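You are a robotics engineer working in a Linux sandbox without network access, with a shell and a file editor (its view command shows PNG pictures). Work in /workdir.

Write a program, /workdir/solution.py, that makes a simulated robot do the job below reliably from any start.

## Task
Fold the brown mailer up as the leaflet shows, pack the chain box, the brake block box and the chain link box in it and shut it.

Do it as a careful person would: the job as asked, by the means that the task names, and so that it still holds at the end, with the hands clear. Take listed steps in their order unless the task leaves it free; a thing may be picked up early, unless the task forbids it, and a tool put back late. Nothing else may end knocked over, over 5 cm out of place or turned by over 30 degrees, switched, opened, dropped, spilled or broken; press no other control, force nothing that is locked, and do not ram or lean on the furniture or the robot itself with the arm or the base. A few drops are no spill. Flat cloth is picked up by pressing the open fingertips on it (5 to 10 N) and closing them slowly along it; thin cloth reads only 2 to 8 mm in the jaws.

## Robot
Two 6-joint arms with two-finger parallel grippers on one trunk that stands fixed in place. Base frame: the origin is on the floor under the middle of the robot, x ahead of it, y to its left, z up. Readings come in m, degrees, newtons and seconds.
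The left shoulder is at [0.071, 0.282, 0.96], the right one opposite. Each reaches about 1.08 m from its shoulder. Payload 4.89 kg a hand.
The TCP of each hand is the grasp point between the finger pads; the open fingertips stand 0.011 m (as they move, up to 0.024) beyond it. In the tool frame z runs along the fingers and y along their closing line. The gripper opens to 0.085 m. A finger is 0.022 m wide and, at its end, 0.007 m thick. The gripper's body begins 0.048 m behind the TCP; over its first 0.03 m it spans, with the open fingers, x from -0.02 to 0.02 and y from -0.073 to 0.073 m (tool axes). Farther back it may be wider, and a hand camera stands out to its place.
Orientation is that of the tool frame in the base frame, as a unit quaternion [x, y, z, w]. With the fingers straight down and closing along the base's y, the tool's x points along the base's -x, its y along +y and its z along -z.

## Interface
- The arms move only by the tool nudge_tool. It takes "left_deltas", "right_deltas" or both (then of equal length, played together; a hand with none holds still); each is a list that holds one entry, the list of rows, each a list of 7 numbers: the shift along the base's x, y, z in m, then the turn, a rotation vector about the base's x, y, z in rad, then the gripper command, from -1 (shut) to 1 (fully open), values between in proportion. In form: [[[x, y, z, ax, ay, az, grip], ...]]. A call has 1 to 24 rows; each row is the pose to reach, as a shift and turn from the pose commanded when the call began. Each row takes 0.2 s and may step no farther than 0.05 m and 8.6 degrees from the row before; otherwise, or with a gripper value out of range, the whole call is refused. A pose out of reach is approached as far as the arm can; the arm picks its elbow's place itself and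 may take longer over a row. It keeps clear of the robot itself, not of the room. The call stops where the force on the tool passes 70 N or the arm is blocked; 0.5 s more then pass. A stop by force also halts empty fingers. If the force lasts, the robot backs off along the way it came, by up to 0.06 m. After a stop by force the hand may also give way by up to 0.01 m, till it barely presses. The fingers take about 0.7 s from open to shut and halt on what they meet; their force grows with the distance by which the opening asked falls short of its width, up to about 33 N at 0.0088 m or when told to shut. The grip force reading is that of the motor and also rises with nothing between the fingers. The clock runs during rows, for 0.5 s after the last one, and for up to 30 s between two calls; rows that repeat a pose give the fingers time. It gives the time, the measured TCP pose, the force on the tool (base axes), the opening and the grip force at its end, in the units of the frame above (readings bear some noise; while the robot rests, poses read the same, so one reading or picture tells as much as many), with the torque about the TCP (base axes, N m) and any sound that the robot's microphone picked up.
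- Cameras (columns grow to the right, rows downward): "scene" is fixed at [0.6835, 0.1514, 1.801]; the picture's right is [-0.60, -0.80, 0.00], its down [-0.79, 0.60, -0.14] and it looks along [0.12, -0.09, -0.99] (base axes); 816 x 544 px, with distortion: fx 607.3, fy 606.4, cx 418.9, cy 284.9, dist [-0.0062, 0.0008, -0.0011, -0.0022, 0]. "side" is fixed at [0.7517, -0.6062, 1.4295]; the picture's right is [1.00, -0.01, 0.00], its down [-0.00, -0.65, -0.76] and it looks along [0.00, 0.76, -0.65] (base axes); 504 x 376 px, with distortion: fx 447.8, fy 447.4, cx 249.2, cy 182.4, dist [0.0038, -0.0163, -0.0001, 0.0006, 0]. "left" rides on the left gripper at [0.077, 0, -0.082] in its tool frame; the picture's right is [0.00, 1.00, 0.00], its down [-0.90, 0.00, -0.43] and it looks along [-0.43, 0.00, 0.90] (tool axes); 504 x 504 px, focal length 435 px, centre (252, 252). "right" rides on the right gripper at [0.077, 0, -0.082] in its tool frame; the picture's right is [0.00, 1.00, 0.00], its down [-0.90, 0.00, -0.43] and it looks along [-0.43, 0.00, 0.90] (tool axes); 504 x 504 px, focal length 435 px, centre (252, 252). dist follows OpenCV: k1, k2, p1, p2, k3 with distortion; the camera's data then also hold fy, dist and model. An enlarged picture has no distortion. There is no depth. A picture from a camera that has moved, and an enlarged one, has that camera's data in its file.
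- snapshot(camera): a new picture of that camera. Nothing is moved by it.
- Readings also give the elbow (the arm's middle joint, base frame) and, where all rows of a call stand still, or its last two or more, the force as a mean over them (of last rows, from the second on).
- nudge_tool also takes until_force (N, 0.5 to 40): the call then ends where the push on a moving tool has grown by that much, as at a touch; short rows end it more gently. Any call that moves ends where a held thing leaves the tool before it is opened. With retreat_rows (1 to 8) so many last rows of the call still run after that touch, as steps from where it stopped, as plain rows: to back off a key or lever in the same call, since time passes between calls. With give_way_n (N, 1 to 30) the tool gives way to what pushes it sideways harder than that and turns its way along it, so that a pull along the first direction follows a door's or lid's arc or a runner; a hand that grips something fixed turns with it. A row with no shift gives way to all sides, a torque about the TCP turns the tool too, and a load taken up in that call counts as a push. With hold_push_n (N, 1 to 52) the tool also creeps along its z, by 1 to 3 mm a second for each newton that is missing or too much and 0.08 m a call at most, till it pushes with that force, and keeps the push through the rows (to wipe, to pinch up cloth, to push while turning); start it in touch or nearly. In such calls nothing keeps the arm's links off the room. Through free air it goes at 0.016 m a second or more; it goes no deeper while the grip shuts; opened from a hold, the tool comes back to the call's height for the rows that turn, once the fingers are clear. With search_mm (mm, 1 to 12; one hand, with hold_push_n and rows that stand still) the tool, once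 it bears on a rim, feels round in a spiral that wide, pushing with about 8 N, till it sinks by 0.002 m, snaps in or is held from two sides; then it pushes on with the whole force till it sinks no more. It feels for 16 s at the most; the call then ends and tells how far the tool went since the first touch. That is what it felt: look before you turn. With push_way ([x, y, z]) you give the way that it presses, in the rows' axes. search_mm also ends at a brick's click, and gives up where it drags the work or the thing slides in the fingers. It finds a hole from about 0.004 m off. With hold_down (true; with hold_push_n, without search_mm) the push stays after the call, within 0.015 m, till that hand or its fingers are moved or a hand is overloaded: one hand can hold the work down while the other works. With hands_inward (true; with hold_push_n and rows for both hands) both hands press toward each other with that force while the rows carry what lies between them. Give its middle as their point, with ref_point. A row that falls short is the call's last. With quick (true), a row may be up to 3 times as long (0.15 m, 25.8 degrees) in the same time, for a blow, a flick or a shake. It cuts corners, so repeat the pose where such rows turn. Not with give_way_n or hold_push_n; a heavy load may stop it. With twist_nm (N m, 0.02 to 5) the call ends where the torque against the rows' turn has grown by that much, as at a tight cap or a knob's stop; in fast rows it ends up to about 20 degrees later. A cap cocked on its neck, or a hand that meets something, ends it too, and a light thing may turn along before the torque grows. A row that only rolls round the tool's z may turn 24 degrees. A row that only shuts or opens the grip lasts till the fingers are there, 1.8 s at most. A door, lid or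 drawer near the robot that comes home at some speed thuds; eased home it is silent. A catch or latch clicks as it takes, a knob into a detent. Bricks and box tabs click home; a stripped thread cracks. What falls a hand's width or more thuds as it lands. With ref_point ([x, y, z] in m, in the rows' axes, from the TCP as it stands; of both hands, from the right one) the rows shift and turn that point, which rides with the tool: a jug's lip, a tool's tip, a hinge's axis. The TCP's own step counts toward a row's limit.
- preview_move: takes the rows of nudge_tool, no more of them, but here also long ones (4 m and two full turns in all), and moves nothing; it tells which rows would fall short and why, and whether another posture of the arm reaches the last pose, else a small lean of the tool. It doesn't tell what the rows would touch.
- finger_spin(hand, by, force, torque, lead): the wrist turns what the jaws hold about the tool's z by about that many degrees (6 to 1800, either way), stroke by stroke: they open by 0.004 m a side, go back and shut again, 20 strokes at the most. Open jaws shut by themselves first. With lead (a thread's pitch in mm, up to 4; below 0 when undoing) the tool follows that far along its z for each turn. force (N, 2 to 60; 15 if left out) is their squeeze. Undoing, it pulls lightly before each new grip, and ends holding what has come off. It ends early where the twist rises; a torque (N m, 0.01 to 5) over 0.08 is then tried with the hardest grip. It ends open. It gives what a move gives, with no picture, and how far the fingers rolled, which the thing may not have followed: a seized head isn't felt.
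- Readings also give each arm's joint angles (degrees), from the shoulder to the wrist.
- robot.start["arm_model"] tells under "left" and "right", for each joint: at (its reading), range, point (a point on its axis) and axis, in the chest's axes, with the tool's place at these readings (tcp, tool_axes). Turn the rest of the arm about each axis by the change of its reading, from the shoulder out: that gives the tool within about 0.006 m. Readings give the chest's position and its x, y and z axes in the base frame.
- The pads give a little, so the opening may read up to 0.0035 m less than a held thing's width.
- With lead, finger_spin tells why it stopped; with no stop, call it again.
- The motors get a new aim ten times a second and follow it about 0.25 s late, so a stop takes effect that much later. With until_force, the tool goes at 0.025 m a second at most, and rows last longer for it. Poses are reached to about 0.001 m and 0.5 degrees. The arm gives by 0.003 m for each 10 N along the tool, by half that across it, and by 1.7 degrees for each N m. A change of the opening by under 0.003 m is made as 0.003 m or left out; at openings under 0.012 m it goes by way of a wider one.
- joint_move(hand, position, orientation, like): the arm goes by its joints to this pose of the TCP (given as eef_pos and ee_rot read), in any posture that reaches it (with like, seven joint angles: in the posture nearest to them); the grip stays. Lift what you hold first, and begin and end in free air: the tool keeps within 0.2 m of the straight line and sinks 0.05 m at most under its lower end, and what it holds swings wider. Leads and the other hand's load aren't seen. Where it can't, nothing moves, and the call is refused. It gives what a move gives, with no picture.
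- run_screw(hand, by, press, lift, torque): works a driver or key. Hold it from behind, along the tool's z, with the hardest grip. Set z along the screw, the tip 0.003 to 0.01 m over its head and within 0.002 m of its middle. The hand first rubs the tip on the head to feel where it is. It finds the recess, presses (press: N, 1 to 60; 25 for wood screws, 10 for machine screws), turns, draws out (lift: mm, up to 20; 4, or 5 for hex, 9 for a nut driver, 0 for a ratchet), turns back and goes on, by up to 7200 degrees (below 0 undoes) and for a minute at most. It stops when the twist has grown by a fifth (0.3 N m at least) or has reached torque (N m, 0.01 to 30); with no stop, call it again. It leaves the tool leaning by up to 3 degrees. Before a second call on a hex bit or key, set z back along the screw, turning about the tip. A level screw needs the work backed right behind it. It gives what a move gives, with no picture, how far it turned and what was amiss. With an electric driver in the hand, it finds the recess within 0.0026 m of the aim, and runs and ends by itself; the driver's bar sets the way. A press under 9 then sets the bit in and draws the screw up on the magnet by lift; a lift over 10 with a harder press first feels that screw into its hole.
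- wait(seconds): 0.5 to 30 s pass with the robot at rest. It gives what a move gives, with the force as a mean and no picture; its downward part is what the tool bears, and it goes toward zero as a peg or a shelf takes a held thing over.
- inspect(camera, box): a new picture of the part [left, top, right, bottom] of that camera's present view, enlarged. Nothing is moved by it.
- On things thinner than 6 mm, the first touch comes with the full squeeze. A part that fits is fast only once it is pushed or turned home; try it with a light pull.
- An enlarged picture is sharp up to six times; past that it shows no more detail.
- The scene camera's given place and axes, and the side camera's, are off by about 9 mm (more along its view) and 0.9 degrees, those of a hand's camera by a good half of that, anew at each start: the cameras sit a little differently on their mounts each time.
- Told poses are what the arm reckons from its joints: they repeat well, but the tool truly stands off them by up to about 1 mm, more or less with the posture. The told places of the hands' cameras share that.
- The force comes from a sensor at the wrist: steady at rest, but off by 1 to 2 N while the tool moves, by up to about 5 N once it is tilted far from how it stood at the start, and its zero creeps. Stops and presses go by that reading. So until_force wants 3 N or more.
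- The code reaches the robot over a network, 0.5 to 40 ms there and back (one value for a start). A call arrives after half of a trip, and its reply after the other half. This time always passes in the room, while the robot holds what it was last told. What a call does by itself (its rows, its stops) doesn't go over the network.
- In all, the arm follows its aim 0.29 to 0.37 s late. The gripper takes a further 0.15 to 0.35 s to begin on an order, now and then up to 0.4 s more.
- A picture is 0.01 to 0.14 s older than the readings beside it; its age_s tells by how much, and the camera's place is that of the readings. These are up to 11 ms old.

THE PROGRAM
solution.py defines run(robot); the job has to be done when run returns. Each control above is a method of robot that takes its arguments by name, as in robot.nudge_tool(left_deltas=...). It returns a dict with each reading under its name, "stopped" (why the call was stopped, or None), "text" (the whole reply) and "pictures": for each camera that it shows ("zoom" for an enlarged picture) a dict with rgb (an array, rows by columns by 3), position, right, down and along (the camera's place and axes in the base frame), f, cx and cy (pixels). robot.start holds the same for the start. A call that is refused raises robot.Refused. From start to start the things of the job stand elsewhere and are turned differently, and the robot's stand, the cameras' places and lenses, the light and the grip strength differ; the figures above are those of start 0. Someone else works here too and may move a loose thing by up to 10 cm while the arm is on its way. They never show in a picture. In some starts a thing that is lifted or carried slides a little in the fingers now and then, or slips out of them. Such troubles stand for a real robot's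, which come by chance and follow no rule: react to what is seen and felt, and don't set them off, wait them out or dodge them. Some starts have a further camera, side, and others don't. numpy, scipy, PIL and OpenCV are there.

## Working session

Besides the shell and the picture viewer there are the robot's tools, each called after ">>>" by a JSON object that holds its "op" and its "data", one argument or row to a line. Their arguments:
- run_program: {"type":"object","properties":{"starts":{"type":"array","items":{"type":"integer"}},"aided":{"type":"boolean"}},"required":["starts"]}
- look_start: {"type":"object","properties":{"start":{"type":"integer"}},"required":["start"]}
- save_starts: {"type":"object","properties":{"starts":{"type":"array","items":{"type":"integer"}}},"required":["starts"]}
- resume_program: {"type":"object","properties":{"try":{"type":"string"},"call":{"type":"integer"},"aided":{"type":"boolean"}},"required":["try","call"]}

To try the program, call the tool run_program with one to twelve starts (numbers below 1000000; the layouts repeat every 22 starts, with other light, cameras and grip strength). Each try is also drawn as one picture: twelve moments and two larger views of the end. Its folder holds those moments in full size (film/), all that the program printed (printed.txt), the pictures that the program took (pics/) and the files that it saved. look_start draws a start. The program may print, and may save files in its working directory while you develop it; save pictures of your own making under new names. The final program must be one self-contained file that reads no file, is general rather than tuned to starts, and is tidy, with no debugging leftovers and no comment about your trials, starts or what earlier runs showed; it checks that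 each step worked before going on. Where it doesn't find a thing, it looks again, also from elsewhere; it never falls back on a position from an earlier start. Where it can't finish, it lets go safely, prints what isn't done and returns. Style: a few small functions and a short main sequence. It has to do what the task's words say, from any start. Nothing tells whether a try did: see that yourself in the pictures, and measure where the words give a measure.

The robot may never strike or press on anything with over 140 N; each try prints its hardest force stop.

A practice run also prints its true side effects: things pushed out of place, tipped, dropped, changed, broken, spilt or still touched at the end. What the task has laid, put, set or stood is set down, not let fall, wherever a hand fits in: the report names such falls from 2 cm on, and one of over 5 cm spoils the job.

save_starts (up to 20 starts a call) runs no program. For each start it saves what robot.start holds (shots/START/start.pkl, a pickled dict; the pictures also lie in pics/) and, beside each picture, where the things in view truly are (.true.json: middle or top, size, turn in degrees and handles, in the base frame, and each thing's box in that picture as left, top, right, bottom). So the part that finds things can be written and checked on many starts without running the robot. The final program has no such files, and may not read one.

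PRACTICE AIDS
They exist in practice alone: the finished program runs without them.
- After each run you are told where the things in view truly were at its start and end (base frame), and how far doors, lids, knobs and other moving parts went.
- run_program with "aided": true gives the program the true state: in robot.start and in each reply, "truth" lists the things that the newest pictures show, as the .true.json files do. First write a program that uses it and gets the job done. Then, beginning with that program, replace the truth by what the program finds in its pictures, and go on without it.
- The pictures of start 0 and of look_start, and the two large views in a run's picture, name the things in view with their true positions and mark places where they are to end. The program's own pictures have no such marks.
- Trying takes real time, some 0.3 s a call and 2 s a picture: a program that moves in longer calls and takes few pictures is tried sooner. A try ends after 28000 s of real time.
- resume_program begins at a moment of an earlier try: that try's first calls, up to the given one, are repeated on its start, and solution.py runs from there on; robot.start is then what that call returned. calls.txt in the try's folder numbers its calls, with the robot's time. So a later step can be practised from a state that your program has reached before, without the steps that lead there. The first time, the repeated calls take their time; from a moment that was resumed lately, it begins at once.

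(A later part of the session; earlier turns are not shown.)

```bash
cd /workdir && sed -n 1,620p solution.py
```

```text
"""Fold the flat mailer, pack the three cartons in it and shut it.

Lengths are in mm and angles in degrees. The steps work in the mailer's frame:
its origin is on the table under the middle of the mailer's floor, X runs
toward the lid, Y to the left and Z up.
"""
import contextlib
import itertools
import re

import cv2
import numpy as np
from scipy.optimize import least_squares
from scipy.spatial import cKDTree
from scipy.spatial.transform import Rotation as Rot

TABLE = 740.0
HANDS = ('left', 'right')
SIDE = {'left': 1, 'right': -1}
OTHER = {'left': 'right', 'right': 'left'}
EX, EY, EZ = np.eye(3)


class Failed(Exception):
    """A step did not work."""


class Lost(Failed):
    """A carton is not in sight, or no longer in the fingers."""


def need(condition, complaint, trouble=Failed):
    if not condition:
        raise trouble(complaint)


# ---------------------------------------------------------------- geometry

def vec(*values):
    return np.array(values, float)


def unit(v):
    return np.asarray(v, float) / np.linalg.norm(v, axis=-1, keepdims=True)


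def sin(angle):
    return np.sin(np.radians(angle))


def cos(angle):
    return np.cos(np.radians(angle))


def turn(axis, angle):
    return Rot.from_rotvec(unit(axis) * np.radians(angle))


def place(pose, points):
    """Base coordinates of points given in a frame (x, y, yaw) on the table."""
    x, y, yaw = pose
    return np.asarray(points) @ turn(EZ, yaw).as_matrix().T + (x, y, TABLE)


def unplace(pose, points):
    x, y, yaw = pose
    return (points - vec(x, y, TABLE)) @ turn(EZ, yaw).as_matrix()


def rectangle(x0, x1, y0, y1):
    return np.array([(x0, y0), (x1, y0), (x1, y1), (x0, y1)], float)


def rim(outline, z, step):
    """Points round a convex outline at height z, and their outward normals."""
    points, normals = [], []
    for a, b in zip(outline, np.roll(outline, -1, 0)):
        normal = unit((b[1] - a[1], a[0] - b[0], 0))
        normal *= np.sign(normal[:2] @ (a - outline.mean(0)))
        count = round(np.linalg.norm(b - a) / step)
        points += [(*(a + (b - a) * (i + .5) / count), z) for i in range(count)]
        normals += [normal] * count
    return np.array(points), np.array(normals)


def within(outline, points, margin=0.0):
    """Which points lie in a convex outline that is grown by the margin."""
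    normals = unit((np.roll(outline, -1, 0) - outline)[:, ::-1] * (1, -1))
    normals *= np.sign(normals[0] @ (outline[0] - outline.mean(0)))
    return (points[..., :2] @ normals.T < (outline * normals).sum(1) + margin).all(-1)


# -------------------------------------------------------- the mailer's shape

def die_cut():
    """The flat blank's panels as name: (parent, way outward, crease's place, outline)."""
    half_tuck = [(238, 77), (282.5, 77), (291, 75.3), (298, 70.6), (302.8, 63.4), (304.5, 55)]
    ear = np.array([(57.5, 90), (126, 90), (124, 117), (110, 141), (62, 141), (58, 137)])
    wing = np.array([(131, 82), (134.5, 100), (142, 113), (156, 128), (178, 145), (209, 145), (231.5, 82)])
    inner = np.array([(-53.5, 173.1), (53.5, 173.1), (50.5, 242), (-50.5, 242)])
    panels = {
        'floor': (None, EX, 0, rectangle(-56.5, 56.5, -93.3, 93.3)),
        'front wall': ('floor', -EX, 56.5, rectangle(-127.5, -56.5, -90, 90)),
        'back wall': ('floor', EX, 56.5, rectangle(56.5, 129.6, -90, 90)),
        'lid': ('back wall', EX, 129.6, rectangle(129.6, 238, -82, 82)),
        'tuck flap': ('lid', EX, 238, np.array(half_tuck + [(x, -y) for x, y in half_tuck[::-1]]))}
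    for side, s in SIDE.items():
        panels.update({
            f'{side} front ear': ('front wall', s * EY, 90, ear * (-1, s)),
            f'{side} back ear': ('back wall', s * EY, 90, ear * (1, s)),
            f'{side} wing': ('lid', s * EY, 82, wing * (1, s)),
            f'{side} outer wall': ('floor', s * EY, 93.3, rectangle(-57.5, 57.5, s * 93.3, s * 166.3)),
            f'{side} wall top': (f'{side} outer wall', s * EY, 166.3,
                                 rectangle(-53.5, 53.5, s * 166.3, s * 173.1)),
            f'{side} inner wall': (f'{side} wall top', s * EY, 173.1, inner * (1, s))})
    return panels


CARD = 3.0
PANELS = die_cut()
SLOTS = [rectangle(x - 11.5, x + 11.5, y - 2.3, y + 2.3) for x in (-29.5, 29.5) for y in (-86, 86)]


def blank_rim(step):
    """Points and normals along the flat blank's outline."""
    points, normals = map(np.vstack, zip(*(rim(p[3], CARD, step) for p in PANELS.values())))
    free = ~np.any([within(p[3], points + 5 * normals) for p in PANELS.values()], 0)
    return points[free], normals[free]


def folded(folds):
    """Each panel's rotation and shift from where it lies in the flat blank."""
    moves = {None: (np.eye(3), np.zeros(3))}
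    for name, (parent, way, crease, _) in PANELS.items():
        rotation, shift = moves[parent]
        fold = turn(np.cross(way, EZ), folds.get(name, 0)).as_matrix()
        pivot = way * crease + EZ * CARD / 2
        moves[name] = rotation @ fold, rotation @ (pivot - fold @ pivot) + shift
    return moves


def panel_edges(name):
    """Middles and directions of short pieces of a panel's edges, and the crease that each lies on."""
    outlines = [PANELS[name][3]] + (SLOTS if name == 'floor' else [])
    middles, normals = map(np.vstack, zip(*(rim(o, z, 12) for o in outlines for z in (0, CARD))))
    creases = np.full(len(middles), -1)
    for i, (other, (parent, way, crease, outline)) in enumerate(PANELS.items()):
        if parent and name in (other, parent):
            creases[(abs(middles @ way - crease) < .1) & within(outline, middles, 1)] = i
    middles -= normals * ((creases >= 0) * middles[:, 2] / 2)[:, None]
    return middles, np.cross(EZ, normals), creases


EDGES = {name: panel_edges(name) for name in PANELS}


def visible_edges(moves, folds, eye):
    """The pieces of cut edges and of bent creases that no panel hides from the eye."""
    shown = np.array([abs(folds.get(name, 0)) > 25 for name in PANELS] + [True])
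    pieces = [(middles[shown[creases]] @ moves[name][0].T + moves[name][1], ways[shown[creases]] @ moves[name][0].T)
              for name, (middles, ways, creases) in EDGES.items()]
    middles, ways = map(np.vstack, zip(*pieces))
    for name, (*_, outline) in PANELS.items():
        rotation, shift = moves[name]
        near, far = (middles - shift) @ rotation, (eye - shift) @ rotation
        part = (CARD / 2 - near[:, 2]) / (far[2] - near[:, 2] + 1e-9)
        hidden = (part > 0) & (part < 1) & within(outline, near + part[:, None] * (far - near))
        middles, ways = middles[~hidden], ways[~hidden]
    return middles, ways


BOARD = 9.0
CARTONS = {'chain box': ((115, 52, 18), 'blue'),
           'brake block box': ((85, 48, 18), 'red'),
           'chain link box': ((66, 42, 17), 'green')}


# ------------------------------------------------------------------ vision

class View:
    """A picture with its camera; error is how that camera is off its given place."""

    def __init__(self, camera, data, error, gap=None):
        self.camera, self.data, self.error = camera, data, error
        self.rgb = np.asarray(data['rgb'], np.float32)
        self.shade = np.log(cv2.GaussianBlur(self.rgb.mean(2), (0, 0), .8) + 12)
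        if gap is not None:
            rows, columns = np.indices(self.shade.shape)
            fingers = rows > np.where(abs(abs(columns - data['cx']) - 1.8 * gap) < 65, 265, 355)
            self.shade[fingers] = np.nan
        self.slope = np.dstack(np.gradient(self.shade)[::-1])

    def stand(self):
        axes = np.array([self.data[k] for k in ('right', 'down', 'along')], float).T
        position = 1000 * np.asarray(self.data['position']) + axes @ self.error[:3]
        return position, axes @ Rot.from_rotvec(np.radians(self.error[3:])).as_matrix()

    def project(self, points):
        position, axes = self.stand()
        local = (points - position) @ axes
        x, y = np.moveaxis(local[..., :2] / np.maximum(local[..., 2:], 1), -1, 0)
        if self.data.get('dist') is not None:
            k1, k2, p1, p2, k3 = self.data['dist']
            r = x * x + y * y
            grow = 1 + r * (k1 + r * (k2 + r * k3))
            x, y = (x * grow + 2 * p1 * x * y + p2 * (r + 2 * x * x),
                    y * grow + 2 * p2 * x * y + p1 * (r + 2 * y * y))
        return np.stack([self.data['cx'] + self.data['f'] * x,
                         self.data['cy'] + self.data.get('fy', self.data['f']) * y], -1) - .5

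    def sample(self, image, points):
        """The image's values at a grid of base points; NaN outside the picture."""
        pixels = self.project(points).astype(np.float32)
        return cv2.remap(image, pixels, None, cv2.INTER_LINEAR, borderValue=(np.nan,) * 3)


def table_grid(x0, x1, y0, y1, step, height):
    """Level grid of base points; x grows along its columns and y along its rows."""
    x, y = np.meshgrid(np.arange(x0, x1, step), np.arange(y0, y1, step))
    return np.dstack([x, y, np.full(x.shape, TABLE + height)])


def slopes(image, faint):
    """Gradient of an image, its length levelled off toward 1 above faint."""
    slope = np.nan_to_num(np.dstack(np.gradient(image)[::-1]))
    return (slope / np.sqrt((slope ** 2).sum(2, keepdims=True) + faint ** 2)).astype(np.float32)


def best_fit(grid, field, stencil, yaws):
    """Slide and turn a stencil, which gives points and their weights for a yaw, over a field on the grid."""
    step, found = grid[0, 1, 0] - grid[0, 0, 0], []
    for yaw in yaws:
        points, weights = stencil(yaw)
        cells = np.rint(turn(EZ, yaw).apply(points)[:, :2] / step).astype(int)
        left, top = cells.min(0)
        image = np.zeros((*(np.ptp(cells, axis=0)[::-1] + 1), field.shape[2]), np.float32)
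        np.add.at(image, (cells[:, 1] - top, cells[:, 0] - left), weights)
        _, score, _, (column, row) = cv2.minMaxLoc(cv2.matchTemplate(field, image, cv2.TM_CCORR))
        found.append((score, (*grid[row - top, column - left, :2], yaw)))
    score, pose = max(found)
    return np.array(pose), score


def find_blank(view, near=None):
    """Pose of the pale flat blank, near a given one or anywhere on the table, and how well it matches."""
    points, normals = blank_rim(4)
    (x0, y0), (x1, y1), yaws = (200, -600), (1350, 900), range(-180, 180, 2)
    if near is not None:
        outline = place(near, points)[:, :2]
        (x0, y0), (x1, y1), yaws = outline.min(0) - 70, outline.max(0) + 70, near[2] + np.arange(-5, 6)
    grid = table_grid(x0, x1, y0, y1, 4, CARD)
    shade = view.sample(cv2.GaussianBlur(view.shade, (0, 0), 1), grid)
    return best_fit(grid, slopes(cv2.GaussianBlur(shade, (0, 0), 1), .03),
                    lambda yaw: (points, -turn(EZ, yaw).apply(normals)[:, :2] / len(points)), yaws)


def find_carton(view, name, level, middle, radius, step):
    """Pose of a carton that lies at this level near the middle, and how well its colour and outline match."""
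    (length, width, height), colour = CARTONS[name]
    x, y, reach = *middle[:2], radius + length / 2 + 45
    grid = table_grid(x - reach, x + reach, y - reach, y + reach, step, level + height)
    red, green, blue = np.moveaxis(np.log(view.sample(cv2.GaussianBlur(view.rgb, (0, 0), .8), grid) + 12), 2, 0)
    tint = {'red': np.minimum(red + blue - 2 * green, red - blue),
            'green': np.minimum(green - red + .1, green - blue),
            'blue': np.minimum(blue - red, 2 * (blue - green))}[colour]
    across, along = np.moveaxis(slopes(cv2.GaussianBlur(red - blue, (0, 0), .8), .04 * step), 2, 0)
    field = np.dstack([across ** 2, along ** 2, 2 * across * along, np.nan_to_num(np.clip(tint / .15 - .4, 0, 1))])
    outline = rectangle(-length / 2, length / 2, -width / 2, width / 2)
    edge, normals = rim(outline, 0, step)
    area = table_grid(-90, 90, -60, 60, step, 0).reshape(-1, 3)
    area = area[within(outline, area, 24)]
    face, ring = within(outline, area), ~within(outline, area, 10)
    weights = np.zeros((len(edge) + len(area), 4))
    weights[len(edge):, 3] = face / face.sum() - 2 * ring / ring.sum()

    def stencil(yaw):
        a, b, _ = turn(EZ, yaw).apply(normals).T
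        weights[:len(edge), :3] = np.column_stack([a * a, b * b, a * b]) / len(edge)
        return np.vstack([edge, area]), weights

    return best_fit(grid, field, stencil, np.arange(0, 180, step + 1))


def trace(view, points, normals, span):
    """Pixels where the picture darkens most along the normals, and which of them are clear."""
    offsets = np.linspace(-span, span, 81)
    shade = view.sample(view.shade, points[:, None] + offsets[:, None] * normals[:, None])
    size = np.linalg.norm(view.project(points + normals) - view.project(points), axis=1) * span / 40
    drop = -cv2.GaussianBlur(np.gradient(shade, axis=1), (41, 1), .6 / np.median(size)) / size[:, None]
    peak = np.nan_to_num(drop).argmax(1)
    clear = (drop.max(1) > .03) & (peak % 80 > 0)
    return view.project(points + offsets[peak, None] * normals), clear


def calibrate(views, rough):
    """Fit the cameras' errors and the flat blank's pose together to its outline; gives the pose."""
    points, normals = blank_rim(4)
    points = points + 1.2 * normals  # blur makes a pale thing look larger
    found = [(view, *find_blank(view, rough)) for view in views]
    pose = np.median([own for _, own, _ in found], 0)
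    poses = {view: own for view, own, _ in found if (abs(own - pose) < (70, 70, 8)).all()}
    need({view.camera for view in poses} >= {'scene', *HANDS} and len(poses) >= len(views) - 2,
         'the cameras do not agree on where the blank lies')
    errors = {view.camera: view.error for view in poses}

    def misfit(values):
        terms = []
        for (camera, error), value in zip(errors.items(), values[3:].reshape(-1, 6)):
            error[:] = value
            terms.append(value / (4, 4, 8, .4, .4, .4) * (2 if camera in HANDS else 1))
        for view, pixels, across, clear in traces:
            terms.append(((view.project(place(values[:3], points[clear])) - pixels) * across).sum(1))
        return np.concatenate(terms)

    for span, scale in ((9, 4), (5, 1), (3, .5)):
        traces = []
        for view, own in poses.items():
            edge, outward = place(own, points), turn(EZ, own[2]).apply(normals)
            pixels, clear = trace(view, edge, outward, span)
            along = unit(view.project(edge + np.cross(EZ, outward)) - view.project(edge))
            traces.append((view, pixels[clear], along[clear, ::-1] * (1, -1), clear))
        values = np.concatenate([pose, *errors.values()])
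        for loss in ('soft_l1', 'cauchy'):
            values = least_squares(misfit, values, loss=loss, f_scale=scale, x_scale='jac').x
        misfit(values)
        pose = values[:3]
        poses = dict.fromkeys(poses, pose)
    return pose


def contrast(view, middles, ways):
    """How plainly each piece of edge shows in the picture: above 0 if it does, below 0 if not."""
    pixels = view.project(middles)
    step = view.project(middles + 2.5 * ways) - pixels
    slope = sum(cv2.remap(view.slope, (pixels + k * step).astype(np.float32), None, cv2.INTER_LINEAR,
                          borderValue=(np.nan,) * 2) for k in range(-2, 3)) / 5
    across = abs((slope * unit(step + 1e-9)[..., ::-1] * (1, -1)).sum(-1))
    return np.nan_to_num(across / np.hypot(np.linalg.norm(slope, axis=-1), .04)) ** 2 - .2 * np.isfinite(across)


def shares(view, middles, ways):
    """Weights by which pieces that fall on the same line in the picture count as one."""
    pixels = view.project(middles + np.linspace(-4.8, 4.8, 5)[:, None, None] * ways)
    size = view.data['f'] / np.linalg.norm(middles.mean(0) - view.stand()[0])
    tree = cKDTree(pixels.reshape(-1, 2) / size)
    near = cKDTree(pixels[2] / size).sparse_distance_matrix(tree, 3.6, output_type='ndarray')
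    return 1.67 / np.maximum(1.67, np.bincount(near['i'], 1 - near['v'] / 3.6))


def match(views, pose, folds, offsets=np.zeros((1, 3)), changed=()):
    """How much of the folded mailer's edges the views show, for each offset from the pose and with changed folds."""
    moves, total = folded(folds | dict(changed)), 0
    for view in views:
        middles, ways = visible_edges(moves, folds, unplace(pose, view.stand()[0]))
        middles, ways = place(pose, middles), turn(EZ, pose[2]).apply(ways)
        weights = shares(view, middles, ways) * (1.5 if view.camera in HANDS else .9)
        total += contrast(view, middles + offsets[:, None], ways) @ weights
    return total


def fit_pose(views, pose, folds, span, step, turns):
    offsets = table_grid(-span, span + .1, -span, span + .1, step, -TABLE).reshape(-1, 3)
    scores = np.array([match(views, pose + EZ * yaw, folds, offsets) for yaw in turns])
    i, j = np.unravel_index(scores.argmax(), scores.shape)
    return pose + offsets[j] + EZ * turns[i]


def fit_fold(views, pose, folds, name, angles):
    """The best of the angles for one crease; without evidence it stays near the expected one."""
    def score(angle):
        return match(views, pose, folds, changed={name: angle})[0] - min(1.5, abs(angle - folds[name]) / 8)

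    return max(angles, key=score)


def fit_mailer(views, pose, folds, loose, unsure, span):
    """Fit the mailer's pose and its loose folds; the unsure ones are searched over their whole range."""
    folds = dict(folds)
    pose = fit_pose(views, pose, folds, span, 2.5, np.linspace(-.25, .25, span // 5 * 2 + 1) * span)
    for name in unsure:
        folds[name] = fit_fold(views, pose, folds, name, np.arange(-36, 110, 1.5))
    for step in (1.2, .5):
        for name in loose:
            folds[name] = fit_fold(views, pose, folds, name, folds[name] + step * np.arange(-5, 6))
        pose = fit_pose(views, pose, folds, 4 * step, step, step * np.arange(-1.5, 2, .5))
    return pose, folds


def clarity(views, pose, folds):
    """How plainly the edges show where they should be; those along X or those along Y, whichever show less."""
    shown, lengthwise = [], []
    for view in views:
        middles, ways = visible_edges(folded(folds), folds, unplace(pose, view.stand()[0]))
        values = contrast(view, place(pose, middles)[None], turn(EZ, pose[2]).apply(ways))[0]
        shown.extend(values[values != 0])
        lengthwise.extend(abs(ways[values != 0, 1]) < .7)
    return min(np.mean(shown, where=np.equal(lengthwise, kind)) for kind in (True, False))


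def find_table_edge(view, y):
    """The x of the table's front edge near y, where the grey floor gives way to wood."""
    grid = table_grid(450, 800, y - 400, y + 250, 1, 0)[::10]
    warmth = view.sample(view.rgb[..., 0] - view.rgb[..., 2], grid)
    rise = np.nan_to_num(np.gradient(cv2.GaussianBlur(warmth, (15, 1), 2), axis=1))
    return grid[0, np.median(rise, 0).argmax(), 0]


# ---------------------------------------------------------------- the robot

def aim(fingers, camera_side):
    """Tool orientation from the way the fingers point and the side the camera is on."""
    z = unit(fingers)
    y = unit(np.cross(z, camera_side))
    return Rot.from_matrix(np.column_stack([np.cross(y, z), y, z]))


DOWN = aim(-EZ, -EX)
ARM_AXIS = {hand: vec(60, s * 420) for hand, s in SIDE.items()}  # the uprights about which the arms swing
RIGHT_REACH = vec(780, -130), 360  # middle and half width of the part of the table that the right arm serves


def leaning(hand, across, ahead=0):
    """Fingers down, tilted toward the other hand and away from the robot."""
    return turn(EY, -ahead) * turn(EX, -SIDE[hand] * across) * DOWN


def outreach(hand, point):
    """The outward lean that a hand needs where the point lies at the end of its arm's reach."""
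    outward = vec(*point[:2] - ARM_AXIS[hand], 0)
    return turn(np.cross(outward, EZ), np.clip((np.linalg.norm(outward) - 905) / 4.5, 0, 35))


def finger_length(gap):
    """How far the fingertips stand beyond the TCP."""
    return np.interp(gap, (0, 15, 25, 40, 55, 70, 85), (24, 24.2, 24, 22.7, 20.4, 16.7, 11))


def at(tip=None, rot=None, gap=None):
    """A waypoint for the fingertips in the mailer's frame; what is left out stays as it is."""
    return None if tip is None else np.array(tip, float), rot, gap


def jaws(gap, rows=3):
    """Waypoints that set the opening and give the fingers time."""
    return [at(gap=gap)] * rows


class Rig:
    """The robot, with what it knows of its cameras and of the mailer."""

    def __init__(self, robot):
        self.robot, self.reply = robot, robot.start
        self.pose, self.folds = np.zeros(3), {}
        self.loose = {'front wall', 'back wall', 'lid', 'tuck flap'}
        self.errors = {camera: np.zeros(6) for camera in robot.start['pictures']}
        self.tcp, self.rot = {}, {}
        self.gap = {hand: min(85, self.opening(hand)) for hand in HANDS}
        self.clicks, self.loaded, self.bearing = 0, False, set()
        for hand in HANDS:
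            self.sync(hand)

    @property
    def frame(self):
        return turn(EZ, self.pose[2])

    def opening(self, hand):
        return 1000 * self.reply[f'{hand}_opening']

    def force(self, hand):
        return self.frame.inv().apply(self.reply[f'{hand}_ft_force'])

    def sync(self, hand):
        """Work out the commanded pose from the readings, allowing for the arm's give."""
        force = np.array(self.reply[f'{hand}_ft_force'])
        rot = self.rot[hand] = Rot.from_quat(self.reply[f'{hand}_ee_rot'])
        give = rot.apply(rot.inv().apply(force) * (.29, .29, .5)) * (np.linalg.norm(force) > 4)
        self.tcp[hand] = 1000 * np.array(self.reply[f'{hand}_eef_pos']) - give

    def aimed(self, hand):
        """The waypoint that the hand was last sent to."""
        tip = self.tcp[hand] + self.rot[hand].apply(EZ * finger_length(self.gap[hand]))
        return unplace(self.pose, tip), self.frame.inv() * self.rot[hand], self.gap[hand]

    def tip(self, hand):
        """Where the fingertips are measured to be."""
        fingers = Rot.from_quat(self.reply[f'{hand}_ee_rot']).apply(EZ * finger_length(self.opening(hand)))
        return unplace(self.pose, 1000 * np.array(self.reply[f'{hand}_eef_pos']) + fingers)

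    def rows(self, paths, speed, spin):
        """Cut the hands' paths into rows of (TCP, orientation, opening) in the base frame."""
        rows, here = [], {hand: self.aimed(hand) for hand in paths}
        for goals in itertools.zip_longest(*paths.values(), fillvalue=at()):
            there = {hand: [old if new is None else new for old, new in zip(here[hand], goal)]
                     for hand, goal in zip(paths, goals)}
            swing = {hand: (there[hand][1] * here[hand][1].inv()).as_rotvec() for hand in paths}
            seconds = max(max(np.linalg.norm(there[hand][0] - here[hand][0]) / speed,
                              np.degrees(np.linalg.norm(swing[hand])) / spin) for hand in paths)
            count = max(1, int(np.ceil(seconds / .2 - 1e-6)))
            for t in np.arange(1, count + 1) / count:
                row = {}
                for hand in paths:
                    tip, gap = (here[hand][i] + t * (there[hand][i] - here[hand][i]) for i in (0, 2))
                    rot = self.frame * Rot.from_rotvec(t * swing[hand]) * here[hand][1]
                    row[hand] = place(self.pose, tip) - rot.apply(EZ * finger_length(gap)), rot, gap
                rows.append(row)
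            here = there
        return rows

    def send(self, rows, options):
        deltas = {f'{hand}_deltas': [[
            [*((tcp - self.tcp[hand]) / 1000).tolist(), *(rot * self.rot[hand].inv()).as_rotvec().tolist(),
             float(np.clip(gap / 42.5 - 1, -1, 1))] for tcp, rot, gap in (row[hand] for row in rows)]]
            for hand in rows[0]}
        self.reply = self.robot.nudge_tool(**deltas, **options)
        self.clicks += sum(line.count('click') for line in re.findall('heard:.*', self.reply['text']))
        for hand, last in rows[-1].items():
            self.tcp[hand], self.rot[hand], self.gap[hand] = last

    def check_load(self):
        """Fingers that have reached the opening they were sent to hold no carton."""
        if self.loaded:
            self.loaded = self.opening('right') > self.gap['right'] + 1.5
            need(self.loaded, 'the carton is not in the fingers', Lost)

    def move(self, paths, speed=150, spin=40, **options):
        """Move hands through their waypoints. False tells that an awaited touch ended the move."""
        for hand in self.bearing & set(paths):
            self.sync(hand)
        self.bearing = self.bearing | set(paths) if 'hold_down' in options else self.bearing - set(paths)
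        rows, restarts = self.rows(paths, speed, spin), 0
        while rows:
            self.send(rows[:24], options)
            text, done = self.reply['text'], 24
            halted = self.reply['stopped'] or ('out of reach' if 'out of reach' in text else None)
            for hand in paths if halted else ():
                self.sync(hand)
            self.check_load()
            if halted:
                if 'as much as was asked' in text:
                    return False
                need('held thing' in text and restarts < 6, f'the arm stopped: {halted}')
                done, restarts = int(re.search(r'in row (\d+)', text)[1]) - 1, restarts + 1
            rows = rows[done:]
        for hand in paths:
            off = np.linalg.norm(self.tip(hand) - self.aimed(hand)[0])
            if 'hold_push_n' in options or off > 2.2 and np.linalg.norm(self.force(hand)) < 4:
                self.sync(hand)
        return True

    def go(self, hand, *path, **options):
        return self.move({hand: path}, **options)

    def shift(self, hand, by, **options):
        return self.go(hand, at(self.aimed(hand)[0] + by), **options)

    def press(self, hand, force, rows=5, gap=None, **options):
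        self.go(hand, *jaws(gap, rows), hold_push_n=force, push_way=[0, 0, -1], **options)

    def wait(self, seconds):
        self.reply = self.robot.wait(seconds=seconds)

    def snapshot(self, camera):
        data = self.robot.snapshot(camera=camera)['pictures'][camera]
        return View(camera, data, self.errors[camera], self.gap.get(camera))

    def close_up(self, camera, middle, radius):
        """An enlarged view from a fixed camera of the surroundings of a base point."""
        whole = View(camera, self.robot.start['pictures'][camera], self.errors[camera])
        size = whole.data['f'] * radius / np.linalg.norm(middle - whole.stand()[0])
        box = np.clip(whole.project(middle) + vec(-size, size)[:, None], 0, whole.shade.shape[::-1])
        reply = self.robot.inspect(camera=camera, box=box.astype(int).ravel().tolist())
        return View(camera, reply['pictures']['zoom'], self.errors[camera])


def viewpoint(target, rot, distance):
    """The waypoint at which a hand's camera sees the target, above the shut fingers, from this far."""
    camera, sight = vec(77, 0, -82), vec(-.24, 0, .97)
    return at(target + rot.apply(EZ * finger_length(0) - camera - sight * distance), rot, 0)


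def lookout(hand, bearing):
    """A hand's resting place in front of the mailer, from where its camera sees all of it."""
    s = SIDE[hand]
    return viewpoint(vec(10, s * 30, 40), turn(EZ, -s * bearing) * leaning(hand, 0, 20), 430)


# ------------------------------------------------------- looking and holding

def park(rig, hands):
    """Take the hands out of the overhead camera's view of the table."""
    rig.move({hand: [at(unplace(rig.pose, vec(450, 50 + SIDE[hand] * 480, TABLE + 300)), rig.frame.inv() * DOWN, 0)]
              for hand in hands}, speed=220)


def survey(rig):
    """Find the blank, and calibrate the cameras on it."""
    park(rig, HANDS)
    fixed = sorted(set(rig.errors) - set(HANDS))
    for camera in (fixed * 3)[:3]:
        pose, score = find_blank(rig.snapshot(camera))
        if score < .45:
            continue
        views = [rig.close_up('scene', place(pose, EX * 80), 300)]
        rig.pose = np.clip(pose, (650, 170, 0), (765, 300, 0))  # keeps the viewpoints within reach
        for hand, stations in (('left', ((20, 130, 0, 0), (20, -130, 0, 0), (60, 0, 60, -14), (40, 0, -90, 5))),
                               ('right', ((40, 0, 70, 28), (20, -130, 0, 15)))):
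            for x, y, yaw, ahead in stations:
                rig.go(hand, viewpoint(vec(x, y, 0), turn(EZ, yaw) * leaning(hand, 0, ahead), 380), at(), speed=220)
                views.append(rig.snapshot(hand))
            park(rig, [hand])
        with contextlib.suppress(Failed):
            rig.pose = calibrate(views, pose)
            return
    raise Failed('the flat mailer is not found')


def look(rig, hand, expected=()):
    """Update the mailer's pose and folds from a free hand's camera and the overhead one."""
    rig.folds.update(expected)
    loose = [name for name in rig.folds if name in expected or name in rig.loose]
```

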